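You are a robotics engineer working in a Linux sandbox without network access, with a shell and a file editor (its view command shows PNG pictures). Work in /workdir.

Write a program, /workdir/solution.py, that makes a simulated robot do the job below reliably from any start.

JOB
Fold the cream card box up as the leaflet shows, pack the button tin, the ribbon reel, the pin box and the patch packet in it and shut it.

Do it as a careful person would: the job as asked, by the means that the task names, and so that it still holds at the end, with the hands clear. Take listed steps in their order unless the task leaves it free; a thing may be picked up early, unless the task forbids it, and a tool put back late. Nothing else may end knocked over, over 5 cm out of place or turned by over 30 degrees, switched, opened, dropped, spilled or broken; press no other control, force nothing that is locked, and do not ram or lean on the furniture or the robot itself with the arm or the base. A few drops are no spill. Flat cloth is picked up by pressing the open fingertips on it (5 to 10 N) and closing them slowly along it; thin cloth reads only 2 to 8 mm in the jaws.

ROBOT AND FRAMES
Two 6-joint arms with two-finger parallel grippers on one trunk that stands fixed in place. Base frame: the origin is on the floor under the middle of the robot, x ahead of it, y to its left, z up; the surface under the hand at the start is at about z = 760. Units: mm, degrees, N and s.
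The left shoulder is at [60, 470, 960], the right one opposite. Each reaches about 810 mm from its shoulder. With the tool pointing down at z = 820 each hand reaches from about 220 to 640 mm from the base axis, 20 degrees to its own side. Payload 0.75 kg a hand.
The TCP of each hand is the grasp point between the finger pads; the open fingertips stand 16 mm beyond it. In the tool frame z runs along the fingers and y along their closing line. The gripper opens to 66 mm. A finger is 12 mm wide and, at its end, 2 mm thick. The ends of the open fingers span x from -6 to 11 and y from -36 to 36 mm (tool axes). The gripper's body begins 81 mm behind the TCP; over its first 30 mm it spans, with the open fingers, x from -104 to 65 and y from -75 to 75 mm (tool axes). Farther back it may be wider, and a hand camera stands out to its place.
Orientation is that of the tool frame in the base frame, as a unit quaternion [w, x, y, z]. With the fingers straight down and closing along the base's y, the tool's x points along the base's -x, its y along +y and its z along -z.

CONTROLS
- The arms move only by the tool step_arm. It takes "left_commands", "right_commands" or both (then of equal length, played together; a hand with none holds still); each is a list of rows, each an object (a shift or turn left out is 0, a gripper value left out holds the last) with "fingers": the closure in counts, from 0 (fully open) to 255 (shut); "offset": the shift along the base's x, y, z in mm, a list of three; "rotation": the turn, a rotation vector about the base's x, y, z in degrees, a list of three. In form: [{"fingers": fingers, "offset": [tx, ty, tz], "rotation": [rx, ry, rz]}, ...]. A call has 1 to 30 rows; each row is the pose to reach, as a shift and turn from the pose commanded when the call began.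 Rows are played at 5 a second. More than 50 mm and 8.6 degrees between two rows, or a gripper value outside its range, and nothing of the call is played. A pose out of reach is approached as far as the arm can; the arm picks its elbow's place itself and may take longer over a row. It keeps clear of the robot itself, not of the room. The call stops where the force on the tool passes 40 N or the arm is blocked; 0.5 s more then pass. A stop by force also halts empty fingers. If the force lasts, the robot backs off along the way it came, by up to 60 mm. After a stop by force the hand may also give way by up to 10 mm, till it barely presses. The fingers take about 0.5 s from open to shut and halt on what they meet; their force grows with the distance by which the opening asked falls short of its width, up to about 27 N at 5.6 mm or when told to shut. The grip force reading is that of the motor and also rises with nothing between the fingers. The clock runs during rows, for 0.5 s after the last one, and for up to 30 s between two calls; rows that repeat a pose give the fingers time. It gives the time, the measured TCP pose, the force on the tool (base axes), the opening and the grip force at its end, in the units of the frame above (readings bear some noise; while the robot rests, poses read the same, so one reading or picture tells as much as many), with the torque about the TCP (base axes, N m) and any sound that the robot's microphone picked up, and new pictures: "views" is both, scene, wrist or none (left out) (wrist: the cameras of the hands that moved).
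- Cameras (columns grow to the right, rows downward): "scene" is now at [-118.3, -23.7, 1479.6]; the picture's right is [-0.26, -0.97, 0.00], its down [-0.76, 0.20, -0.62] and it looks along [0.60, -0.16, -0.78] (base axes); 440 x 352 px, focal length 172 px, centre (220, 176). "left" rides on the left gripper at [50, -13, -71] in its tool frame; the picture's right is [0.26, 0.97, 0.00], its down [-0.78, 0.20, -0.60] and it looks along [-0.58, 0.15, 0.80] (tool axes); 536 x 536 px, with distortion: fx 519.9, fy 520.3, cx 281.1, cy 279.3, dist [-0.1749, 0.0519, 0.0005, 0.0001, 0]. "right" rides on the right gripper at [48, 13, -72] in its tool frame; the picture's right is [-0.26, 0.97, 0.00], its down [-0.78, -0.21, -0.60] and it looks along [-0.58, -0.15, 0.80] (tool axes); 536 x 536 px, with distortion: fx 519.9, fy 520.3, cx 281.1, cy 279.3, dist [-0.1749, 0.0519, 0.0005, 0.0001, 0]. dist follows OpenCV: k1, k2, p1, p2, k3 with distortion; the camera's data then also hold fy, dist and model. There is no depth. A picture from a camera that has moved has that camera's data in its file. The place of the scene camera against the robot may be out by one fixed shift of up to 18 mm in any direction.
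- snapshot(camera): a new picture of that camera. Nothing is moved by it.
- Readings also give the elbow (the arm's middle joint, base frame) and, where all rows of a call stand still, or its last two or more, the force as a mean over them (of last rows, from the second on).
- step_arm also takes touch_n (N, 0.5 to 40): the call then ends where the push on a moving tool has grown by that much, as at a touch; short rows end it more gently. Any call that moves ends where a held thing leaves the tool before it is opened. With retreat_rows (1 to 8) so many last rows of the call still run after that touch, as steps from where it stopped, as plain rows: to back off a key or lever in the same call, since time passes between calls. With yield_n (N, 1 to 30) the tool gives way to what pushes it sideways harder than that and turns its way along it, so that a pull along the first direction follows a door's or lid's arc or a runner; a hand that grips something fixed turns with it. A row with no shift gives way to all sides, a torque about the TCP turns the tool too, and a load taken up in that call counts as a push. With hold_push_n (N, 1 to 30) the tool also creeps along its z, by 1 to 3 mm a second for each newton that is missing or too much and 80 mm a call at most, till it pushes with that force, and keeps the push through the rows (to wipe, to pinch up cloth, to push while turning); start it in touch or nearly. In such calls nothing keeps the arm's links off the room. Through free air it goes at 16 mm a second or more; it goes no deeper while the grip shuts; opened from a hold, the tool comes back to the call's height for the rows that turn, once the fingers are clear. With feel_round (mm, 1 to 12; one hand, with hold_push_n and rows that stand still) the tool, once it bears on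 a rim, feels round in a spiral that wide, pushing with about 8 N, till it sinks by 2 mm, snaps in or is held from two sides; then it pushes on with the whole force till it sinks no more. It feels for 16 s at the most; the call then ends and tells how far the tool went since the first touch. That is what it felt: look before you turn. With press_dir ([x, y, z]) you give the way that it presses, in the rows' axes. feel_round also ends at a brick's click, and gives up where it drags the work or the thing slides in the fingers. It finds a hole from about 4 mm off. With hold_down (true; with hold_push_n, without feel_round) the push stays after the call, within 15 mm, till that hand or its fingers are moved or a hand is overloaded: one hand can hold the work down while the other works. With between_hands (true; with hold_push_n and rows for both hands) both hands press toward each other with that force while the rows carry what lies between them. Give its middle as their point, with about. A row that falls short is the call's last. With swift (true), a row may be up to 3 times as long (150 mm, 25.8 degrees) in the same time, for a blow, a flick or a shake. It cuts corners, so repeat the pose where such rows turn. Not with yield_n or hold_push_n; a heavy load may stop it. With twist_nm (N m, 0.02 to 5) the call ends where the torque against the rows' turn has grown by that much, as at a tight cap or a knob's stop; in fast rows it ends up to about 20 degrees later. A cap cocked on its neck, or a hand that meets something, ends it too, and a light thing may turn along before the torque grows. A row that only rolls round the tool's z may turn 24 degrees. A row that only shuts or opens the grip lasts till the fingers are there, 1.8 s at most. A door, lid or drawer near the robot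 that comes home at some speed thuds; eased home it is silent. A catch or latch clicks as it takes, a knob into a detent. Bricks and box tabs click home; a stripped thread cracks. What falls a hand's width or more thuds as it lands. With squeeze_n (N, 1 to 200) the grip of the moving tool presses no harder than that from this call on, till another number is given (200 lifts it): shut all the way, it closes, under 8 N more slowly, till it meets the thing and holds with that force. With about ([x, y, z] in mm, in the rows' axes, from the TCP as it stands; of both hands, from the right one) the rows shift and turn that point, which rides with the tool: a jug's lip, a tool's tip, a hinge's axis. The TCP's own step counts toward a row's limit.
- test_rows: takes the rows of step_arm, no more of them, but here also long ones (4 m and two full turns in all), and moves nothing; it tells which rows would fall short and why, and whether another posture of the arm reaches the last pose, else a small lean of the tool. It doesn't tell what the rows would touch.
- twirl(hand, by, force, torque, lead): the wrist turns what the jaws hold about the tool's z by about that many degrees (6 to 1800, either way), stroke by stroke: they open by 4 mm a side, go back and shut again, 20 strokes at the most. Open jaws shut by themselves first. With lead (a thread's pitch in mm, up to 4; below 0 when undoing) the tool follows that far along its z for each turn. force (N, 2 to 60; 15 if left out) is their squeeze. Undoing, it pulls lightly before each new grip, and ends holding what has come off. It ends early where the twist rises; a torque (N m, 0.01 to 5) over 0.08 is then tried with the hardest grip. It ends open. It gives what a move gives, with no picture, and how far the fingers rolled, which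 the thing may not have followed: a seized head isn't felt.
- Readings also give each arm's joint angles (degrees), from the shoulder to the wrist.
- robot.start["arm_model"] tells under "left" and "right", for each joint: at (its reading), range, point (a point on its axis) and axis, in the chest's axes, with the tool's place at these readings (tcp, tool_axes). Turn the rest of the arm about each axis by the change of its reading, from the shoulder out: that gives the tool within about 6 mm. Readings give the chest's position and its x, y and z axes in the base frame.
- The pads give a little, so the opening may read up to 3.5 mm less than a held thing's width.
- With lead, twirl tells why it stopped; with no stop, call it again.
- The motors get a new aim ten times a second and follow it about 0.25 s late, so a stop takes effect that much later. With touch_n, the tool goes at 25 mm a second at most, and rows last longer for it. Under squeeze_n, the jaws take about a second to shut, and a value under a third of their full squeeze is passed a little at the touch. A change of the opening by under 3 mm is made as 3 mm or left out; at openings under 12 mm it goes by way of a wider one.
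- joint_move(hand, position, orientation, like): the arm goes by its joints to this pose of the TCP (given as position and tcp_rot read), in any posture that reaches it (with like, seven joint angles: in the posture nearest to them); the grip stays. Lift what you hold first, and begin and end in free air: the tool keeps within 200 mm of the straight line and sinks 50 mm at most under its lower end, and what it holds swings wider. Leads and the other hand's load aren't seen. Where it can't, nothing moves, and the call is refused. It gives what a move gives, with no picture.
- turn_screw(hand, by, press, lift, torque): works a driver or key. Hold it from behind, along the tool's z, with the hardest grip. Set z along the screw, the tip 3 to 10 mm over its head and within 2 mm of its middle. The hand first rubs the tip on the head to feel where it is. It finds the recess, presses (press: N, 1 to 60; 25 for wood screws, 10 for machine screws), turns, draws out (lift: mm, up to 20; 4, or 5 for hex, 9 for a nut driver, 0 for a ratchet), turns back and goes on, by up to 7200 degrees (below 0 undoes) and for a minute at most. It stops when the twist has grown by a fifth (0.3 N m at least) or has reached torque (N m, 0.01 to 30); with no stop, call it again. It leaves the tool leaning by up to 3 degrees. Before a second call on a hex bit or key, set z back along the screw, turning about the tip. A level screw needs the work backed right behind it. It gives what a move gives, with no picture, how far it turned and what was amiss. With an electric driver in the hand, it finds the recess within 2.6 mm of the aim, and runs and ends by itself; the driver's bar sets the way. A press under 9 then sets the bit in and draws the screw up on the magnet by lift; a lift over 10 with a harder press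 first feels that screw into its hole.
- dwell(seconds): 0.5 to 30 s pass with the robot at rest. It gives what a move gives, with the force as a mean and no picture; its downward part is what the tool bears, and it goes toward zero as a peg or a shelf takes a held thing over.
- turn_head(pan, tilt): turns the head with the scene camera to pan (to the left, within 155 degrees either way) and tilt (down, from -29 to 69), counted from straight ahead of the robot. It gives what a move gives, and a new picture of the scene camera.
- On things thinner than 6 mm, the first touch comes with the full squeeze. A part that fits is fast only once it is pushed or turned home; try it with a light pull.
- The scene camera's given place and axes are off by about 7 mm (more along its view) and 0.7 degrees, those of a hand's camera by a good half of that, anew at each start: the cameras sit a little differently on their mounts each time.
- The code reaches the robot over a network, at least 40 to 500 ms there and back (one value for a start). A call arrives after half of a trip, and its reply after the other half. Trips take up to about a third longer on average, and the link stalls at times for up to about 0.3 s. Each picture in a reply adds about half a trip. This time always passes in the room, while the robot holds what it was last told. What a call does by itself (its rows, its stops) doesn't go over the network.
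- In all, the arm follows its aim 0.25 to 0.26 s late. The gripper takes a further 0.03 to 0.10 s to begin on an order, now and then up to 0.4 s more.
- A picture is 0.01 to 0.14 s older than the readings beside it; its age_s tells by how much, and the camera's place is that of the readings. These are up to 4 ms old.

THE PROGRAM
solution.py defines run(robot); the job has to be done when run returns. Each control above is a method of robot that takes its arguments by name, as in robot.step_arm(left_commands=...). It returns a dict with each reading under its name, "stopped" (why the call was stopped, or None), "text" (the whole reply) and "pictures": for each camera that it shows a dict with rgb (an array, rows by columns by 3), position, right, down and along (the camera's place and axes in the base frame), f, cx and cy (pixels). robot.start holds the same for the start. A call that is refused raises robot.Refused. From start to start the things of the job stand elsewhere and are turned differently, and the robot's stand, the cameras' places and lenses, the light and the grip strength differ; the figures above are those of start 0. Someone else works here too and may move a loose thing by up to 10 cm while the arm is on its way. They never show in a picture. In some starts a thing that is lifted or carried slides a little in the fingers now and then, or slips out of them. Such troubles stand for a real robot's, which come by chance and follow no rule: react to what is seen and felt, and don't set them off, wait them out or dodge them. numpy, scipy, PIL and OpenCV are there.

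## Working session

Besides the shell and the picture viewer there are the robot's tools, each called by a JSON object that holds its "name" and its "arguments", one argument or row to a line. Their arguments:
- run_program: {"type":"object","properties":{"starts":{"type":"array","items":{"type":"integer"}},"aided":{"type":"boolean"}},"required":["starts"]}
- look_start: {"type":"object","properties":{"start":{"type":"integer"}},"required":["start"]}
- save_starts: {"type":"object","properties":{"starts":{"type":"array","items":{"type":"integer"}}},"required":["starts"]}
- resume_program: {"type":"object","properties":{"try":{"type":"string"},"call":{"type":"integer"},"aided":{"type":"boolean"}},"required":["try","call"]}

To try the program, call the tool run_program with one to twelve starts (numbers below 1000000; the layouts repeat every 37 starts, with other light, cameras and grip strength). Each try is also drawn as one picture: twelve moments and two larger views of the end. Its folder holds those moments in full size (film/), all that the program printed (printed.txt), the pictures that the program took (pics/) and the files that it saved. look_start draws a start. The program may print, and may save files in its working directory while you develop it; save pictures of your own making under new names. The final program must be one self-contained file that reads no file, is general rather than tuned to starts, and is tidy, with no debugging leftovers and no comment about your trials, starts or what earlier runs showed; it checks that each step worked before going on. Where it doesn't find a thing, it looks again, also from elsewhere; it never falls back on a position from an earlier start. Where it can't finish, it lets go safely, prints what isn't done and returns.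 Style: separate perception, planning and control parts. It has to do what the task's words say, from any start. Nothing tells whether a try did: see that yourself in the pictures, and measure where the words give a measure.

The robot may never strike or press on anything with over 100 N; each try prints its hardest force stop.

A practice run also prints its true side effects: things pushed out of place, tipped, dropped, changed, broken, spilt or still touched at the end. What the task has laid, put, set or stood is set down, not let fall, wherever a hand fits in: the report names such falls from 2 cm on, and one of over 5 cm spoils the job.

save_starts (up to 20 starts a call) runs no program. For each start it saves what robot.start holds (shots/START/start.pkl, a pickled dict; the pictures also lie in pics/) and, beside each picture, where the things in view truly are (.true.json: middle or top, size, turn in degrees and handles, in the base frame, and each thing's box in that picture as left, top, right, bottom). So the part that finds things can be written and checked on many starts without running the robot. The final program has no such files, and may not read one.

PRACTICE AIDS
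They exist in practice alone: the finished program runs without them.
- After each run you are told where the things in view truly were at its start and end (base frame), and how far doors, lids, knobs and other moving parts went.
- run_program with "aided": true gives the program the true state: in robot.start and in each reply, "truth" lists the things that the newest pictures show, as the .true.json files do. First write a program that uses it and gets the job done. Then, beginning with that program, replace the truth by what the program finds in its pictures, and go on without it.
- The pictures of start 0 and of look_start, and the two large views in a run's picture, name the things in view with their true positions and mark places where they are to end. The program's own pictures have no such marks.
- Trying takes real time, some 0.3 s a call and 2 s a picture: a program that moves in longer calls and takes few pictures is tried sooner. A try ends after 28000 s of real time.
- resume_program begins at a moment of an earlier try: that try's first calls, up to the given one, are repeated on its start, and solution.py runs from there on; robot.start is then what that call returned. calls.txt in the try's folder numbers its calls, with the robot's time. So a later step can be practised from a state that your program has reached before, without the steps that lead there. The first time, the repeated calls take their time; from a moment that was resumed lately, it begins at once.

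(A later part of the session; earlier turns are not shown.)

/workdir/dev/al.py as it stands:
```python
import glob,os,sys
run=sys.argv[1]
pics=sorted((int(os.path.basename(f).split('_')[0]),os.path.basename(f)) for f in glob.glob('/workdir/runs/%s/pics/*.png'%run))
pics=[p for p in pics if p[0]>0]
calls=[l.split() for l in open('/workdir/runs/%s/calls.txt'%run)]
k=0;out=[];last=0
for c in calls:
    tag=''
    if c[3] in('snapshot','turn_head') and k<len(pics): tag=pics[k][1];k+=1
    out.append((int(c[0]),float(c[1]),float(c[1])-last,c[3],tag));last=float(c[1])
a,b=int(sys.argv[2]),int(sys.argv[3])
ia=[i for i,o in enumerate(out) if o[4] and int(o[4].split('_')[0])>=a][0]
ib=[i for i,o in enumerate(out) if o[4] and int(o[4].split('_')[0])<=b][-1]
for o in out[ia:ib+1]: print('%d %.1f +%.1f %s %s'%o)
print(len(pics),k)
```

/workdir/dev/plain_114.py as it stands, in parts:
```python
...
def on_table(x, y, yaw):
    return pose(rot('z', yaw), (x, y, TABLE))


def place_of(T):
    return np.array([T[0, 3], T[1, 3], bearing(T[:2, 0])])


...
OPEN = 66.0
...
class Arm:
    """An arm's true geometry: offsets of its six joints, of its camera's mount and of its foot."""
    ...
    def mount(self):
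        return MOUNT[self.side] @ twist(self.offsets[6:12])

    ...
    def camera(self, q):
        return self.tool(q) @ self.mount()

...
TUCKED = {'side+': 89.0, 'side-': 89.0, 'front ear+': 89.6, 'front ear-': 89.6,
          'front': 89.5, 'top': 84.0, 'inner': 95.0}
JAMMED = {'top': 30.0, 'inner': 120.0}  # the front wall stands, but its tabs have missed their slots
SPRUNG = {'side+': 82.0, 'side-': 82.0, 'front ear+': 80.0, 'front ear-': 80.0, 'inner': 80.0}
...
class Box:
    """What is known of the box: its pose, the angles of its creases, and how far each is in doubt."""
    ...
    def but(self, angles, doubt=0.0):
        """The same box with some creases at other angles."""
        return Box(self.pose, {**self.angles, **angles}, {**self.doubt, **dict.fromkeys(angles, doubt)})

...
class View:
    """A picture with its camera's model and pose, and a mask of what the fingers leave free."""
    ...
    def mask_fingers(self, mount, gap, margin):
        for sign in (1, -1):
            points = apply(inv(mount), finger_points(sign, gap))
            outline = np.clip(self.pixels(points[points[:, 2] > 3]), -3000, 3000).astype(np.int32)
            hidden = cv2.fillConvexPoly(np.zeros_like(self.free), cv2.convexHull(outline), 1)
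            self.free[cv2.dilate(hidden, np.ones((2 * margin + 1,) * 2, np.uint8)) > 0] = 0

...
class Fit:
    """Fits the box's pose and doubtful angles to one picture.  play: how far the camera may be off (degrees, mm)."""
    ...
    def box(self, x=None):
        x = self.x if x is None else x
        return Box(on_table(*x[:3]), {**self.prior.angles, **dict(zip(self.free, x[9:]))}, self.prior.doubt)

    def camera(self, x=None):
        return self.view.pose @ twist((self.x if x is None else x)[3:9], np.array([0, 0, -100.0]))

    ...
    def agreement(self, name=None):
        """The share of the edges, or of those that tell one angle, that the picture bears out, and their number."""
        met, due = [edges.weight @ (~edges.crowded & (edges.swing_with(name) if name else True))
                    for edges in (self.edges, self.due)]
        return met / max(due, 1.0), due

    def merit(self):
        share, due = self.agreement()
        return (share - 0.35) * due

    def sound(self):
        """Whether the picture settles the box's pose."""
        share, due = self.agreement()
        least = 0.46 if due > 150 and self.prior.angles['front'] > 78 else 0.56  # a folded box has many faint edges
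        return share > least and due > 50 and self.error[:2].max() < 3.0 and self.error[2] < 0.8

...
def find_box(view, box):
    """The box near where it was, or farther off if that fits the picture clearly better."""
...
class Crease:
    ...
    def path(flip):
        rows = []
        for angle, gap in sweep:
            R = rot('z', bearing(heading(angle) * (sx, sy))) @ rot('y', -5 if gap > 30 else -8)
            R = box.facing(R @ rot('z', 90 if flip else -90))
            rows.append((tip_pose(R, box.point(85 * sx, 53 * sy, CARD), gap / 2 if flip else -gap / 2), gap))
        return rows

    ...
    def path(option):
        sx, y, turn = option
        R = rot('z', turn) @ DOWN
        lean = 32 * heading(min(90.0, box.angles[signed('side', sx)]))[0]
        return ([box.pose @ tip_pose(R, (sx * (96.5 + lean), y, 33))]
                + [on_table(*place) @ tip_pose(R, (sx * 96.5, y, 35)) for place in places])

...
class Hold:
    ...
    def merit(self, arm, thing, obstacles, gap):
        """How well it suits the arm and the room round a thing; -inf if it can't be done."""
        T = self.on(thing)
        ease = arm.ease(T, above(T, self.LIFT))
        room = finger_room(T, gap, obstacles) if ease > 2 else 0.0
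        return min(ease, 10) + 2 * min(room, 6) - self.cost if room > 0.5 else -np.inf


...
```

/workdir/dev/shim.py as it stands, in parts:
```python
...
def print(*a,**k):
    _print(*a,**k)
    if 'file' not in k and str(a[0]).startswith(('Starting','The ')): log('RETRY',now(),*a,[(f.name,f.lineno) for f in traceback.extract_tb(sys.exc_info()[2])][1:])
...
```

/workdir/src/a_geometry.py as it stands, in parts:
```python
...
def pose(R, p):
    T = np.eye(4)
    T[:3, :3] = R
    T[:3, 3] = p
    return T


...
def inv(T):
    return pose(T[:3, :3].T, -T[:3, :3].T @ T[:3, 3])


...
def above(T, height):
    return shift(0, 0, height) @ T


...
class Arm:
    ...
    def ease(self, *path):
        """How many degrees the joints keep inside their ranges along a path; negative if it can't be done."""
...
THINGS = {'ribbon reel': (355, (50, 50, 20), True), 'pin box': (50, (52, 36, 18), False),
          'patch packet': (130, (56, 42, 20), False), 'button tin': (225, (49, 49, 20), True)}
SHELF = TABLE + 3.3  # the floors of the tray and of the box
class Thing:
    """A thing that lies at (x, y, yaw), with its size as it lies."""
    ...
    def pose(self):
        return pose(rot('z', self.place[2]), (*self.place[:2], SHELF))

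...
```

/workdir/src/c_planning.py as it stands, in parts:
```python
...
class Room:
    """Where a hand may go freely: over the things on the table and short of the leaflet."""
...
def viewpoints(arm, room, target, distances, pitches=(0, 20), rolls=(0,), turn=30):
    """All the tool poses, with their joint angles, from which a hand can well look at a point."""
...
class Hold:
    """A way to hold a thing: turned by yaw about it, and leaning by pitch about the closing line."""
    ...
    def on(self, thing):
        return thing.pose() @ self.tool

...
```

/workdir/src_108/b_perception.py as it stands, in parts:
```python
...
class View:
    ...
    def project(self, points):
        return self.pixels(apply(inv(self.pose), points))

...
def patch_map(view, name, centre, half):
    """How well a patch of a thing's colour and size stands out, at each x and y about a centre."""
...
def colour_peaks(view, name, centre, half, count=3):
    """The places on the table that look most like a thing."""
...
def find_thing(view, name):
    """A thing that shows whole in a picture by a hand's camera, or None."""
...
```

View /workdir/v/a.png

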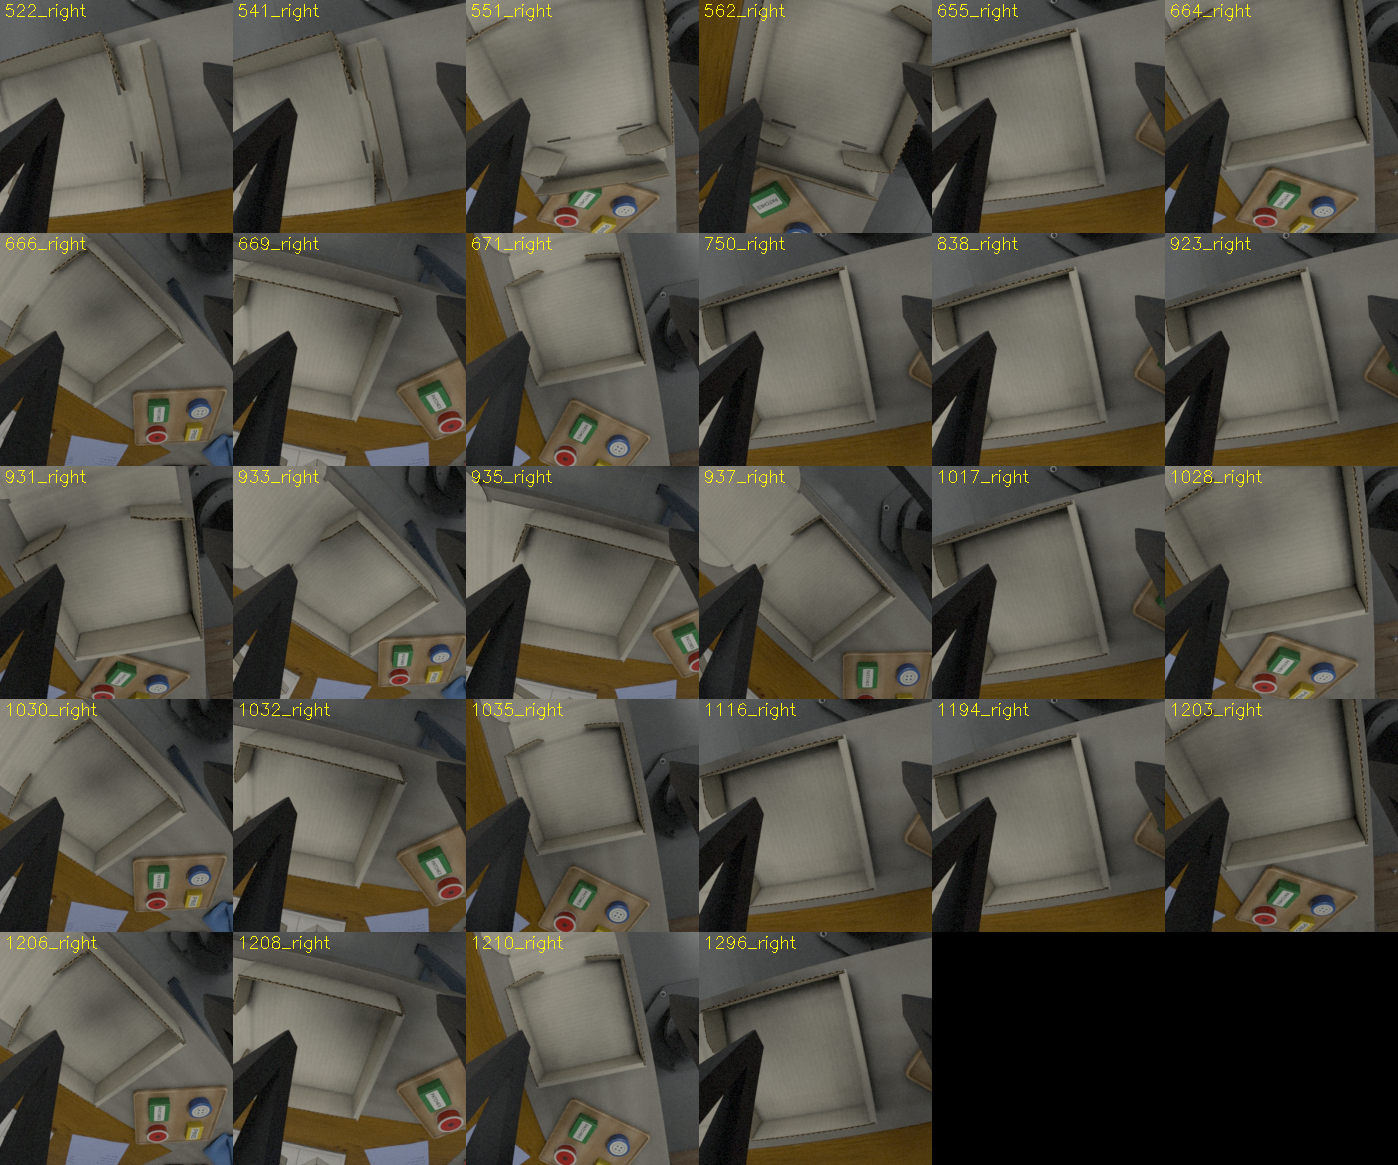

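```bash
cd /workdir; python3 dev/al.py 114_start43 562 655 | awk '{printf "%s%s ", $3, ($4=="step_arm"?"":"J")}'; echo; echo; python3 dev/al.py 114_start43 750 838 | awk '{printf "%s%s ", $3, ($4=="step_arm"?"":"J")}'; echo; sed -n 223,358p src/b_perception.py; grep -n "^TUCKED\|^SPRUNG\|^JAMMED" -A1 src/*.py; sed -n 335,380p src/d_control.py
```

```text
+0.1J +11.0 +3.0 +0.8 +0.8 +1.4 +1.6 +1.0 +1.0 +5.7 +0.8J +2.6 +5.3 +0.9 +0.8 +0.8 +2.0 +0.7 +0.9 +1.7 +1.7 +0.8 +0.8 +1.0 +0.9 +0.8 +1.5 +0.9 +1.0 +0.8 +0.8 +0.8 +0.8 +0.8 +1.0 +1.7 +2.1 +2.3 +2.0 +0.8 +0.8 +2.0 +0.8 +1.4 +1.4 +1.4 +1.3 +0.8 +1.3 +0.8 +1.0 +1.3 +1.7 +1.5 +0.8 +0.8 +1.4 +2.5 +1.6 +0.9J +1.8 +1.6 +1.9 +2.0 +1.0 +1.0 +1.6 +1.0 +1.0 +1.0 +1.5 +1.0 +1.0 +1.8 +1.4 +1.0 +1.1 +1.0 +1.8 +1.2 +1.1 +1.7 +1.2 +1.8 +0.8J +1.6 +1.2 +1.4 +6.3 +1.8 +0.1J J 

+0.1J +23.7 +3.0 +0.8 +0.8 +1.4 +1.6 +1.0 +6.0 +2.6 +0.8 +3.5 +0.8 +0.8 +0.8 +2.5 +0.8 +0.8 +1.2 +0.8 +1.2 +1.5 +1.6 +0.8 +0.8 +1.0 +0.9 +1.0 +1.3 +0.8 +0.8 +0.8 +1.2 +2.0 +2.2 +2.0 +0.8 +0.8 +2.0 +1.4 +1.9 +1.2 +0.8 +1.0 +1.0 +1.1 +1.2 +2.4 +1.4 +1.8 +0.9 +0.7 +1.5 +0.9 +2.1 +0.9 +1.0 +1.0 +1.1 +1.7 +1.7 +1.0 +1.0 +1.8 +1.4 +1.0 +1.0 +1.0 +1.8 +1.6 +1.0 +1.0 +1.0 +1.8 +1.7 +0.9 +1.8 +1.3 +0.7 +1.3 +1.9 +1.6 +1.2 +1.4 +6.4 +2.2 +0.1J J 
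class Fit:
    """Fits the box's pose and doubtful angles to one picture.  play: how far the camera may be off (degrees, mm)."""

    def __init__(self, view, box, play=(0.3, 1.0), reach=10.0):
        self.view, self.prior, self.play = view, box, np.repeat(play, 3)
        self.free = [name for name in HINGES if box.doubt.get(name, 0) > 0]
        self.x = np.r_[place_of(box.pose), np.zeros(6), [box.angles[name] for name in self.free]]
        self.expected = self.x.copy()
        self.spread = np.r_[30, 30, 8, self.play, [box.doubt[name] for name in self.free]]
        self.error = self.spread
        loose = [name for name in self.free if box.doubt[name] > 5]
        firm = [name for name in NAMES if not any(name in beyond(other) for other in loose)]
        for share in (1.0, 0.6, 0.4):
            self.refine(max(2.5, share * reach), firm)
        for name in loose:
            self.x[9 + self.free.index(name)] = search_angle(view, self.box(), self.camera(), name)
        for pixels in (4.0, 2.5, 2.0):
            self.refine(pixels, NAMES)
        self.due, self.edges = self.visible(NAMES), self.visible(NAMES)
        if len(self.edges.uv):
            self.edges.match(view, 2.0).select(abs(self.edges.offset) < 1.2)

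    def box(self, x=None):
        x = self.x if x is None else x
        return Box(on_table(*x[:3]), {**self.prior.angles, **dict(zip(self.free, x[9:]))}, self.prior.doubt)

    def camera(self, x=None):
        return self.view.pose @ twist((self.x if x is None else x)[3:9], np.array([0, 0, -100.0]))

    def visible(self, among):
        edges = Edges(self.view, self.box(), self.camera(), among)
        return edges.select(self.view.shows(edges.uv))

    def refine(self, reach, among):
        edges = self.visible(among)
        if reach > 5:
            edges.select(~edges.crowded)
        if len(edges.uv) < 8 or len(edges.match(self.view, reach).uv) < 8:
            return

        def residuals(x):
            box = self.box(x)
            misfit = edges.misfit(self.view, inv(self.camera(x)) @ box.pose, box.angles) / (reach / 3)
            return np.r_[np.sign(misfit) * np.sqrt(np.log1p(misfit ** 2)), (x - self.expected) / self.spread]

        solution = least_squares(residuals, self.x, x_scale=self.spread, max_nfev=12)
        self.x = solution.x
        self.error = np.sqrt(np.diag(np.linalg.inv(solution.jac.T @ solution.jac)))

    def agreement(self, name=None):
        """The share of the edges, or of those that tell one angle, that the picture bears out, and their number."""
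        met, due = [edges.weight @ (~edges.crowded & (edges.swing_with(name) if name else True))
                    for edges in (self.edges, self.due)]
        return met / max(due, 1.0), due

    def merit(self):
        share, due = self.agreement()
        return (share - 0.35) * due

    def sound(self):
        """Whether the picture settles the box's pose."""
        share, due = self.agreement()
        least = 0.46 if due > 150 and self.prior.angles['front'] > 78 else 0.56  # a folded box has many faint edges
        return share > least and due > 50 and self.error[:2].max() < 3.0 and self.error[2] < 0.8

    def edge_on(self, name):
        """Whether a panel is seen edge on, so that its crease may be mistaken for it."""
        flags = self.due.edge_on[self.due.panel == NAMES.index(name)]
        return flags.sum() > len(flags) / 2

    def shows(self, name):
        share, due = self.agreement(name)
        if self.edge_on(name):
            return 'ear' in name and share > 0.75 and due > 6
        return share > 0.55 and due > 6

    def confirms(self, name):
        return abs(self.box().angles[name] - self.prior.angles[name]) < 5 and not self.edge_on(name)

    def result(self):
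        box = self.box()
        for name, error in zip(self.free, self.error[9:]):
            box.doubt[name] = float(np.clip(3 * error, 2.0, max(2.0, self.prior.doubt[name])))
        return box


def find_box(view, box):
    """The box near where it was, or farther off if that fits the picture clearly better."""
    def fit_within(reach, turn, step):
        guess = Box(search_place(view, box, reach, turn, step, step), box.angles, box.doubt)
        return Fit(view, guess, reach=2.5 * step)

    fit = fit_within(9, 2, 3.0)
    for search in ((36, 9, 4.0), (114, 48, 6.0)):
        if fit.agreement()[0] < 0.78 or not fit.sound():
            wide = fit_within(*search)
            fit = wide if wide.merit() > 1.1 * fit.merit() + 3 else fit

    # The edges of a wall run side by side, and one may have been taken for another.
    if fit.agreement()[0] < 0.6:
        found = fit.box().pose
        for x, y in ((0, 10), (0, -10), (8, 0), (-8, 0)):
            beside = Fit(view, Box(found @ shift(x, y, 0), box.angles, box.doubt), reach=5.0)
            fit = beside if beside.merit() > fit.merit() + 2 else fit

    # Creases that the picture does not bear out may have been knocked, so they are sought anew.
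    amiss = [name for name in fit.free if fit.agreement(name)[0] < 0.5 and fit.agreement(name)[1] > 6]
    if amiss:
        doubt = {name: 15.0 if 'wing' in name else 7.0
                 for near in amiss for name in beyond(near) if name in fit.free and name != 'top'}
        found = fit.box()
        anew = Fit(view, Box(found.pose, {**found.angles, **{name: box.angles[name] for name in doubt}},
                             {**box.doubt, **doubt}), reach=6.0)
        fit = anew if anew.merit() > fit.merit() + 2 else fit
    return fit


def find_shut_box(view, box):
    """The box with its lid down, nearly down or sprung up.  The printed frame tells how far down it is."""
    down = box.but({'back': 88.0, 'flap': 90.0}).but({'lid': 88.0}, 3.0)
    fits = [find_box(view, down), find_box(view, box.but({'back': 55.0, 'lid': 55.0, 'flap': 60.0}, 12.0))]
    down.pose = fits[0].box().pose
    for lid in (77, 81, 85, 89, 93, 97):
        guess = down.but({'lid': lid}, 3.0)
        fits.append(Fit(view, Box(search_place(view, guess, 14, 2, 2.0, 1.6), guess.angles, guess.doubt), reach=4.0))
    return max(fits, key=Fit.merit)


def find_held_box(view, box):
    """The box where a hand keeps it, give or take a few millimetres."""
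    guesses = [Box(box.pose @ shift(0, y, 0), box.angles, box.doubt) for y in (-4, 0, 4, 8)]
    guesses += [Box(search_place(view, guess, 6, 2, 3.0, 2.0), box.angles, box.doubt) for guess in guesses[1::2]]
    return max((Fit(view, guess, reach=5.5) for guess in guesses), key=Fit.merit)


def find_blank(view):
src/a_geometry.py:285:TUCKED = {'side+': 89.0, 'side-': 89.0, 'front ear+': 89.6, 'front ear-': 89.6,
src/a_geometry.py-286-          'front': 89.5, 'top': 84.0, 'inner': 95.0}
src/a_geometry.py:287:JAMMED = {'top': 30.0, 'inner': 120.0}  # the front wall stands, but its tabs have missed their slots
src/a_geometry.py:288:SPRUNG = {'side+': 82.0, 'side-': 82.0, 'front ear+': 80.0, 'front ear-': 80.0, 'inner': 80.0}
src/a_geometry.py-289-HINGES = NAMES[1:]
    hand.travel(hand.over(path[0]), 34.0)
    hand.follow(path[:1], 9)
    hand.follow([], gap=0, hold=6, squeeze_n=25)
    held = hand.reading('grasp_force') > 10 and hand.opening() < 8
    if held:
        hand.servo(path[1:], 7, within=2.0, tries=2)
        hand.relax()
    hand.follow([], gap=34.0, hold=3)
    hand.rise()
    return held


def raise_wall(hand, lift, lay, inward):
    """Stands the front wall up and lays the inner wall over the ears, as far as it goes with ease."""
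    hand.travel(drawn_back(lift[0][0], 95), OPEN)
    hand.servo(lift[:1], 10, within=2.0, tries=1)
    hand.servo(lift[1:], 4, within=2.0, limit=14, push=3 * inward)
    for step in lay:
        hand.servo([step], within=2.0, limit=14, tries=2, squeeze_n=16)
        if hand.force()[2] > 16 or hand.reading('grasp_force') > 8:
            break


def swing_down(hand, path):
    """Swings the inner wall down into the box.  Tells whether its way was free."""
    hand.follow([(hand.over(path[0][0]), path[0][1])], 15)
    hand.servo(path[:1], 8, tries=2)
    for T, gap in path[1:]:
        hand.servo([(T, gap)], within=2.5, limit=24, tries=2, squeeze_n=20)
        if hand.now()[2, 3] > T[2, 3] + 19:
            return False
    return True


def press_top(presser, press, holder, inward):
    """Presses on the top of the front wall while the other hand's jaws work the tabs over their slots."""
    presser.travel(press[0], 0.0)
    presser.servo(press[1:2], 5, tries=2)
    presser.follow(press[2:], 2)
    for force in (26, 29, 31, 33, 34):
        holder.follow([], gap=13.0, hold=2)
        if presser.link.clicks >= 2:
            break
        presser.press(force, within=2.0, aside=0.4 * force * inward[:2])
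        holder.follow([], gap=0.0, hold=5, squeeze_n=20)
```

```bash
cd /workdir; cat > dev/t43.py <<'E'
import sys,json,cv2,numpy as np
sys.path.insert(0,'/workdir/dev')
import plain_114 as S
from plain_114 import *
def load(run,name):
    d=json.load(open('/workdir/runs/%s/pics/%s.json'%(run,name))); d['rgb']=cv2.imread('/workdir/runs/%s/pics/%s.png'%(run,name))[...,::-1]
    v=View(d); side=name.split('_')[1]
    if side!='scene': v.mask_fingers(Arm(side).mount(),OPEN,14)
    return v
if __name__=='__main__':
  base={'side+':89,'side-':89,'front ear+':85,'front ear-':85,'back ear+':78,'back ear-':78,'front':40,'top':20,'inner':85}
  for name in sys.argv[2:]:
    v=load(sys.argv[1],name)
    b=Box(on_table(400,-238,0)).but(base,3.0).but(TUCKED)
    f=find_box(v,b); 
    for _ in range(2):
        f=Fit(v,f.box(),play=(2,6),reach=8); v.pose=f.camera()
    b=Box(f.box().pose,{**f.box().angles,**base},b.doubt).but(base,3.0).but({k:f.box().angles[k] for k in('back ear+','back ear-')},3.)
    hyp=[('tucked',b.but(TUCKED)),('jam',b.but(TUCKED,4.0).but(JAMMED,12.))]+[('spr%d'%t,b.but(SPRUNG,6.).but({'top':t},3.).but({'front':40},15.)) for t in(1,25)]
    for n,h in hyp:
        g=find_box(v,h); a=g.box().angles
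        print(name,n,'share %.2f due %d merit %.1f'%(*g.agreement(),g.merit()),g.sound(),'front %.0f top %.0f inner %.0f'%(a['front'],a['top'],a['inner']),np.round(place_of(g.box().pose)))
E
python3 dev/t43.py 114_start43 655_right 750_right 923_right 664_right 671_right; cat dev/tk.py | head -30
```

```text
655_right tucked share 0.65 due 256 merit 77.3 True front 90 top 84 inner 95 [ 411. -236.   -1.]
655_right jam share 0.63 due 312 merit 87.6 True front 88 top 23 inner 112 [ 411. -232.   -1.]
655_right spr1 share 0.56 due 369 merit 76.5 False front 103 top 3 inner 75 [ 413. -228.   -1.]
655_right spr25 share 0.59 due 397 merit 97.1 True front 38 top 24 inner 87 [ 412. -231.   -1.]
750_right tucked share 0.72 due 273 merit 101.8 True front 90 top 84 inner 95 [ 410. -243.    0.]
750_right jam share 0.65 due 325 merit 97.3 True front 86 top 29 inner 111 [ 410. -242.    0.]
750_right spr1 share 0.59 due 372 merit 87.8 True front 101 top 2 inner 78 [ 411. -239.    0.]
750_right spr25 share 0.59 due 403 merit 95.8 True front 40 top 28 inner 79 [ 412. -237.    0.]
923_right tucked share 0.73 due 263 merit 98.8 True front 90 top 84 inner 95 [ 409. -232.    1.]
923_right jam share 0.59 due 342 merit 83.8 True front 96 top 17 inner 118 [ 412. -231.    1.]
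923_right spr1 share 0.58 due 414 merit 94.5 True front 44 top 4 inner 94 [ 413. -227.    1.]
923_right spr25 share 0.59 due 402 merit 95.1 True front 37 top 29 inner 81 [ 413. -227.    1.]
664_right tucked share 0.46 due 240 merit 27.4 True front 90 top 84 inner 95 [ 439. -239.    5.]
664_right jam share 0.36 due 193 merit 1.7 False front 91 top 31 inner 113 [ 430. -253.    5.]
664_right spr1 share 0.41 due 288 merit 16.3 False front -4 top -1 inner 69 [ 413. -242.    1.]
664_right spr25 share 0.44 due 190 merit 17.0 False front 89 top 22 inner 70 [ 424. -242.    2.]
671_right tucked share 0.67 due 414 merit 133.3 True front 90 top 84 inner 95 [ 403. -242.    0.]
671_right jam share 0.66 due 338 merit 103.3 True front 90 top -5 inner 118 [ 404. -241.    0.]
671_right spr1 share 0.59 due 356 merit 85.7 True front 88 top 1 inner 78 [ 402. -244.    0.]
671_right spr25 share 0.58 due 399 merit 92.1 True front 95 top 25 inner 81 [ 404. -242.    0.]
import glob,re,sys,numpy as np
pats=sys.argv[1:] or ['104','105']
for pat in pats:
  for run in sorted(glob.glob('/workdir/runs/%s_*'%pat)):
    try: L=open(run+'/trace.txt').read().splitlines()
    except: continue
    A={}; att=[]; cur=None; prev=''
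    for l in L:
        who=l.split()[2]
        if 'raise_wall' in who and (cur is None or cur['stage']!='raise'):
            cur=dict(stage='raise',before=dict(A),ez=[],by=[],fz=[],t=l.split()[1],press=0); att.append(cur)
        for k,v in re.findall(r' ([a-z]+[+-]?)=(-?\d+)',l): A[k]=int(v)
        if cur is None: continue
        if 'swing_down' in who:
            if cur['stage']=='raise': cur['mid']=dict(A)
            cur['stage']='swing'
            m=re.search(r' r\[(.*?)\]\[(.*?)\] e\[(.*?)\] F\[(.*?)\]',l)
            cur['ez'].append(float(m.group(3).split()[2])); cur['fz'].append(float(m.group(4).split()[2])); cur['z']=float(m.group(1).split()[2])
            cur['B']=re.search(r'B\[.*?\](z\d+)?',l).group(0); cur['swung']=dict(A)
        if 'press_top' in who: cur['stage']='press'; cur['end']=dict(A); cur['press']+=1
    f=lambda d,ks:' '.join('%3d'%d.get(k,0) for k in ks.split())
    for a in att:
        if 'end' not in a and 'swung' not in a: continue
        e=a.get('end',a['swung'])
        print(run.split('/')[-1].ljust(11),a['t'].ljust(5),'s',f(a['before'],'s+ s- fe+ fe- front inner'),'|',f(a['mid'],'s+ s- fe+ fe- front top inner'),'| ez%3.0f fz%3.0f z%3.0f'%(max(a['ez']),max(a['fz']),a['z']),a['B'].ljust(14),f(a['swung'],'front top inner'),'|',f(e,'front top inner'),a['press'])
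```

```bash
cd /workdir; cat > dev/t49.py <<'E'
from t43 import *
for n in ('1217_right','1220_left','1239_left','1441_left'):
    v=load('114_start49',n)
    t=find_thing(v,'patch packet')
    T=v.pose@inv(Arm(n.split('_')[1]).mount())
    print(n,None if t is None else (t.place.round(),t.size),'tool',T[:3,3].round(),T[:3,2].round(2),T[:3,0].round(2))
v=load('114_start38','1015_scene')
print([p.round() for p in colour_peaks(v,'button tin',(430,-80),400,8)])
s,x,y=patch_map(v,'button tin',(430,-80),400)
m=np.hypot(x-677,y-115)<30; print(s.max(),s[m].max())
h=cv2.cvtColor(v.rgb,cv2.COLOR_RGB2HSV); u=v.project(np.array([[677,115,780.],[650,80,762],[420,300,790]])).round().astype(int); print([h[b,a] for a,b in u])
for side in('left','right'):
  arm=Arm(side)
  for p in ((677,115),(620,60),(640,200),(600,-100),(560,320)):
    t=Thing('button tin',(*p,0)); obst=np.array([[0,0,0.]])
    ok=[pitch for pitch in (0,10,20,30,40,50) if any(arm.ease(h.on(t),above(h.on(t),70))>2 for h in (Hold(t,yaw,s*pitch) for yaw in range(0,360,30) for s in (1,-1)))]
    print(side,p,ok,len(viewpoints(arm,Room(),np.r_[p,SHELF],(280,340),pitches=(20,35))),len(viewpoints(arm,Room(),np.r_[p,SHELF],(280,340),pitches=(0,))))
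E
cd dev; python3 t49.py
```

```text
1217_right (array([528.,  30., -34.]), (56, 42, 20)) tool [497.  -2. 947.] [ 0.47  0.29 -0.84] [0.72 0.43 0.55]
1220_left None tool [510.  63. 846.] [ 0.22 -0.2  -0.95] [-0.82  0.49 -0.3 ]
1239_left None tool [512.  63. 847.] [ 0.23 -0.2  -0.95] [-0.82  0.48 -0.3 ]
1441_left (array([526.,  51., -32.]), (56, 42, 20)) tool [507.  64. 846.] [ 0.22 -0.21 -0.95] [-0.82  0.49 -0.3 ]
[array([819., 159.]), array([705., 132.]), array([ 180., -474.]), array([  87., -465.]), array([  72., -375.]), array([783., 306.]), array([669., 303.]), array([192., 132.])]
0.27068713 0.1074854
[array([110, 207,  69], dtype=uint8), array([113,  86, 113], dtype=uint8), array([19, 33, 61], dtype=uint8)]
left (677, 115) [40] 0 0
left (620, 60) [40, 50] 0 1
left (640, 200) [20, 30, 40, 50] 0 2
left (600, -100) [] 0 0
left (560, 320) [0, 10, 20, 30, 40, 50] 11 10
right (677, 115) [] 0 0
right (620, 60) [] 0 0
right (640, 200) [] 0 0
right (600, -100) [20, 30, 40, 50] 0 2
right (560, 320) [] 0 0
```

```bash
cd /workdir; cat dev/b.sh dev/ed.py; cat dev/shim.py 2>/dev/null | head -120; ls dev | tr '\n' ' '; grep -n "class Arm" -A62 src/a_geometry.py
```

```text
#!/bin/bash
cd /workdir; cat src/[a-e]_*.py dev/shim.py "$@" > solution.py; python3 -m py_compile solution.py
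def sub(f,a,b,n=1):
    f='/workdir/'+(f if '/' in f else 'src/'+[x for x in __import__('os').listdir('/workdir/src') if x.startswith(f)][0]); s=open(f).read()
    assert s.count(a)>=1,('missing',a[:60]); assert n==0 or s.count(a)==n,('count',s.count(a),a[:60]); open(f,'w').write(s.replace(a,b))
def cut(f,a,b,new):
    f='/workdir/'+(f if '/' in f else 'src/'+[x for x in __import__('os').listdir('/workdir/src') if x.startswith(f)][0]); s=open(f).read()
    i=s.index(a); j=s.index(b,i+1) if b else len(s); open(f,'w').write(s[:i]+new+s[j:])


# ---------------------------------------------------------------- dev shim
import pickle, os, traceback, copy
np.set_printoptions(precision=1,suppress=True,linewidth=200)
LOG=open('log.txt','w'); NS=[0]; ANG={}; JOB=[None]; TRUE={}; OPT={}
def log(*a): print(*a,file=LOG,flush=True)
SHORT={'left side':'side+','right side':'side-','left front ear':'front ear+','right front ear':'front ear-','left back ear':'back ear+','right back ear':'back ear-','front wall':'front','wall top':'top','inner wall':'inner','back wall':'back','lid':'lid','left lid wing':'wing+','right lid wing':'wing-','lid flap':'flap'}
ABBR=lambda k:k.replace('front ear','fe').replace('back ear','be').replace('side','s').replace('wing','w')
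def absorb(r):
    for t in r.get('truth',[]):
        n=SHORT.get(t['name'].replace('cream card box ',''))
        if n: ANG[n]=t['now']
        if t['name']=='cream card box': TRUE['box']=on_table(*t['centre'][:2],t['yaw']-180); TRUE['tilt']=t['tilt']; TRUE['z']=t['centre'][2]
        if t['name'] in THINGS: TRUE[t['name']]=t
def vec(v,f='%.1f'): return '['+' '.join(f%x for x in v)+']'
def angs(keys=None): return ' '.join('%s=%.0f'%(ABBR(k),v) for k,v in ANG.items() if abs(v)>.5 and (keys is None or k in keys))
_call=Link.call
def call(self,control,**a):
    r=_call(self,control,**a); absorb(r)
    if r.get('stopped') and 'held thing' not in r['stopped']: log('  STOP',r['stopped'][11:30],re.sub('.*limit','',r['stopped'])[:9 if 'limit' in r['stopped'] else 120],'t%.0f'%r['time_s'],' '.join('%s:%d'%(f.name,f.lineno) for f in traceback.extract_stack()[-6:-1] if f.name not in ('send','follow','call')))
    if r.get('time_s',0)>OPT.get('until',1e9): OPT.pop('until'); raise Unfinished('time')
    for l in re.findall('heard.*',r['text']): log('  SOUND',l[:60])
    for l in re.findall('.*out of reach.*',r['text'])[:1]: log('  SHORT',l[:6],l[55:170])
    try: trace(self,control,a,r)
    except Exception as e: TR.write('trace error %r\n'%e)
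    return r
TR=open('trace.txt','w'); NC=[0]; WAS={}
def trace(link,control,a,r):
    NC[0]+=1; j=JOB[0]
    if control!='step_arm' or j is None or j.box is None: return
    who='/'.join(f.name for f in traceback.extract_stack()[-9:-2] if f.name not in ('send','follow','call','run','<module>','main'))
    B=j.box.pose; out='%d t%.0f %s'%(NC[0],r['time_s'],who[-34:])
    for hand in link.hands:
        if hand.side+'_commands' in a:
            C=inv(B)@hand.now(); g=hand.opening()
            out+=' %s%s%s e%s F%s g%.0f/%.0f'%(hand.side[0],vec(apply(C,TIP-[0,g/2,0]),'%.0f'),vec(apply(C,TIP+[0,g/2,0]),'%.0f'),vec(B[:3,:3].T@hand.error(),'%.0f'),vec(B[:3,:3].T@hand.force(),'%.0f'),g,hand.reading('grasp_force'))
    ch=[k for k in ANG if abs(ANG[k]-WAS.get(k,0))>.9]; WAS.update({k:ANG[k] for k in ch})
    if 'box' in TRUE: out+=' B'+vec(place_of(inv(B)@TRUE['box']),'%.0f')+('z%.0f'%(TRUE['z']-761.5) if TRUE['z']>763.5 else '')
    TR.write(out+' '+' '.join('%s=%.0f'%(ABBR(k),ANG[k]) for k in ch)+'\n'); TR.flush()
Link.call=call
def now(): return JOB[0].link.reply['time_s']
_look=Hand.look; LAST={}
def look(self):
    v=_look(self); NS[0]+=1; j=JOB[0]; LAST['view']=v
    cv2.imwrite('v%03d.png'%NS[0],v.rgb[:,:,::-1]); w=copy.copy(v); w.rgb=w.shade=None; w.free=np.packbits(v.free)
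    pickle.dump(dict(view=vars(w),side=self.side,prior=(j.box.pose,dict(j.box.angles),dict(j.box.doubt)),true=(TRUE.get('box'),dict(ANG)),things={k:TRUE.get(k) for k in THINGS},gap=self.opening(),offsets=self.arm.offsets),open('v%03d.pkl'%NS[0],'wb'))
    return v
Hand.look=look
_result=Fit.result
def result(self): LAST['fit']=self; return _result(self)
Fit.result=result
_survey=Job.survey
def survey(self,hand,*a,**k):
    n=NS[0]
    try: _survey(self,hand,*a,**k)
    finally:
        b=self.box; f=LAST.get('fit'); e=place_of(b.pose)-place_of(TRUE['box']) if 'box' in TRUE else place_of(b.pose)
        log(' t%.0f %s v%d%s'%(now(),hand.side[0],NS[0],'(x%d)'%(NS[0]-n) if NS[0]-n>1 else ''),vec(place_of(b.pose),'%.0f'),vec(e,'%.0f'),f and '%.2f/%.0f'%f.agreement(),' '.join('%s=%.0f(%+.0f %.1f)'%(ABBR(k),ANG.get(k,0),b.angles[k]-ANG.get(k,0),f.agreement(k)[0] if f else 0) for k in HINGES if (abs(b.angles[k]-ANG.get(k,0))>4.5 and b.doubt.get(k,1)>0) or k in k_panels(a,k0)) if (k0:=k) is not None else '')
_survey_lid=Job.survey_lid
def survey_lid(self,*a): _survey_lid(self,*a); log('  closure %.0f'%self.box.closure(),angs(['back','lid','flap']))
Job.survey_lid=survey_lid
def k_panels(a,k): return k.get('panels',a[2] if len(a)>2 else ())
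Job.survey=survey
_cal=Job.calibrate
def calibrate(self,hand,*a,**k):
    _cal(self,hand,*a,**k); log(' t%.0f cal'%now(),hand.side,vec(hand.arm.offsets[:12]),vec(place_of(self.box.pose)-place_of(TRUE.get('box',np.eye(4)))))
Job.calibrate=calibrate
_bend=bend
_catch=catch_edge; CATCH=[]
def catch_edge(hand,c,start,depth,tilt):
    r=_catch(hand,c,start,depth,tilt); CATCH.extend(([tilt] if start<12 else [])+[depth+r]); return r
def bend(hand,c,start,goal,*a):
    del CATCH[:]; r=_bend(hand,c,start,goal,*a); log('  bend %.0f->%.0f d%.0f lean %d'%(start,r,c.depth(start),c.lean),vec(CATCH) if CATCH else ''); return r
_lower=lower
def lower(hand,T):
    r=_lower(hand,T)
    if not r: log('  lower blocked at',vec(hand.now()[:3,3]-T[:3,3]),'F',vec(hand.force()))
    return r
_note_things=Job.note_things
def note_things(self,view):
    r=_note_things(self,view)
    log(' t%.0f things v%d'%(now(),NS[0]),' '.join('%s%s%s'%(n.split()[-1],vec(self.things[n].place,'%.0f'),vec(self.things[n].place[:2]-TRUE[n]['centre'][:2],'%.0f') if n in TRUE else '') for n in r)); return r
Job.note_things=note_things
_take,_put=take,put
def take(hand,hold,thing):
    r=_take(hand,hold,thing); log('  take',thing.name,hand.side[0],hold.yaw,'c%.0f'%hold.cost,r,'g%.1f/%.0f'%(hand.opening(),hand.reading('grasp_force'))); return r
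def put(hand,hold,thing):
    r=_put(hand,hold,thing); log('  put',vec(thing.place,'%.0f'),r,'g%.1f'%hand.opening()); return r
def note(hand,tag,keys=None,cams=()):
    for c in cams:
        im=hand.link.picture(c)['rgb']; NS[0]+=1; cv2.imwrite('d%03d_%s_%s.jpg'%(NS[0],tag,c),(255*(im[:,:,::-1]/255.)**.6).astype(np.uint8))
    B=JOB[0].box.pose; C=inv(B)@hand.now(); g=hand.opening()
    log('  ',tag,hand.side[0],vec(apply(C,TIP-[0,g/2,0]),'%.0f'),vec(apply(C,TIP+[0,g/2,0]),'%.0f'),'F',vec(hand.force(),'%.0f'),'g%.1f/%.0f'%(g,hand.reading('grasp_force')),vec(place_of(inv(B)@TRUE['box']),'%.0f') if 'box' in TRUE else '',angs(keys or OPT.get('keys')))
_follow=Hand.follow
def follow(self,path,*a,**k):
    r=_follow(self,path,*a,**k)
    if OPT.get('trace') and (self.push.any() or OPT['trace']>1): note(self,'p%.0f'%self.push[2])
    return r
Hand.follow=follow
_servo=Hand.servo
def servo(self,*a,**k):
    t=OPT.pop('trace',0); r=_servo(self,*a,**k); OPT['trace']=t
    if t: note(self,'s%.0f'%np.linalg.norm(self.error()),cams=OPT.get('cams',()))
    return r
Hand.servo=servo
def plain(o):
    if type(o).__name__ in ('Hand','Arm','Box','Room','Thing'): return (type(o).__name__,{k:plain(v) for k,v in vars(o).items() if k!='link'},'obj')
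    if isinstance(o,dict): return {k:plain(v) for k,v in o.items()}
    return o
def unplain(o,link):
    if isinstance(o,tuple) and len(o)==3 and isinstance(o[2],str) and o[2]=='obj':
        x=object.__new__(globals()[o[0]])
        if o[0]=='Hand': x.__init__(link,o[1]['side'],None)
        if o[0]=='Room': x.__init__()
        vars(x).update({k:unplain(v,link) for k,v in o[1].items()}); return x
    if isinstance(o,dict): return {k:unplain(v,link) for k,v in o.items()}
    return o
def checkpoint(tag):
    j=JOB[0]; t=j.link.call('dwell',seconds=.5)['time_s']
006_start19.pkl 006_start21.pkl S.py al.py an1.py an2.py b.sh cache_395_300_1001.pkl cal1.py cal2.py calL19.pkl ck control.py core.py devtools.py e1.py e10.py e11.py e12.py e13.py e14.py e15.py e16.py e17.py e18.py e19.py e2.py e20.py e21.py e22.py e23.py e24.py e25.py e26.py e27.py e3.py e4.py e5.py e6.py e7.py e8.py e9.py ed.py edge.py ev.py ev2.py ev2_h.pkl ev2_new.pkl ev2_old.pkl ev3.py ev3_jobs.pkl ev4.py ev5.py ev5_jobs.pkl ev6.py ev7.py ev8.py fing.py fold.py fold_old.py fs.py hinges.py lay.py lib.py lid.py lidprint.py m.py mo.py p1.py p2.py plain_106.py plain_108.py plain_114.py pm.py r.py reach.py rect.py rect0.py rect1.py resume.txt sc.py sc2.py shim.py t.py t1.py t10.py t11.py t12.py t2.py t23.py t24.py t25.py t3.py t30.py t31.py t32.py t4.py t43.py t49.py t5.py t6.py t7.py t8.py t9.py tk.py tk2.py top.py tt.py tt_new.pkl tt_old.pkl vision.py vt.py x1.py x2.py 208:class Arm:
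209-    """An arm's true geometry: offsets of its six joints, of its camera's mount and of its foot."""
210-
211-    def __init__(self, side):
212-        self.side = side
213-        self.offsets = np.zeros(18)
214-        self.calibrated = False
215-
216-    def foot(self):
217-        return twist(self.offsets[12:], SHOULDER[self.side])
218-
219-    def mount(self):
220-        return MOUNT[self.side] @ twist(self.offsets[6:12])
221-
222-    def tool(self, q):
223-        return self.foot() @ forward(self.side, q + self.offsets[:6])
224-
225-    def camera(self, q):
226-        return self.tool(q) @ self.mount()
227-
228-    def joints(self, T):
229-        q = inverse(self.side, inv(self.foot()) @ T)
230-        return None if q is None else q - self.offsets[:6]
231-
232-    def ease(self, *path):
233-        """How many degrees the joints keep inside their ranges along a path; negative if it can't be done."""
234-        Q = [self.joints(T) for T in path]
235-        if any(q is None for q in Q):
236-            return -999.0
237-        Q = np.array(Q)
238-        if len(Q) > 1 and np.abs(np.diff(Q, axis=0)).max() > 150:
239-            return -500.0
240-        return float(min((Q - RANGES[:, 0]).min(), (RANGES[:, 1] - Q).min()))
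241-
242-
243-# ======================================================================================
244-# Model of the box
245-# ======================================================================================
246-# Box frame: origin under the middle of the floor, y toward the front wall, z up.
247-# '+' names the panels on the side of +x, which lies away from the robot.
248-
249-CARD = 3.0
250-
251-
252-def mirrored(points):
253-    return [(-x, y) for x, y in points][::-1]
254-
255-
256-def symmetric(points):
257-    return points + mirrored(points)
258-
259-
260-SIDE = [(96.5, -88.4), (147.3, -88.4), (147.3, 88.4), (96.5, 88.4)]
261-FRONT_EAR = [(99.6, 88.4), (145.6, 88.4), (145.6, 127.5), (135.4, 148), (99.6, 148)]
262-BACK_EAR = [(99.6, -146), (135.4, -146), (145.6, -126.7), (145.6, -88.4), (99.6, -88.4)]
263-WING = [(91.5, -309.4), (135.1, -291.8), (135, -195.4), (127.5, -180), (118.5, -166), (109, -156),
264-        (100, -150), (91.5, -148.5)]
265-SLOT = [(35, 82.6), (35, 87), (71.2, 87), (71.2, 82.6)]
266-# name: parent, middle of the crease, direction away from the parent, outline in the flat blank
267-PANELS = {
268-    'floor': (None, None, None, symmetric([(96.5, -91.5), (96.5, 91.5)])),
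269-    'side+': ('floor', (96.5, 0), (1, 0), SIDE),
270-    'side-': ('floor', (-96.5, 0), (-1, 0), mirrored(SIDE)),
```

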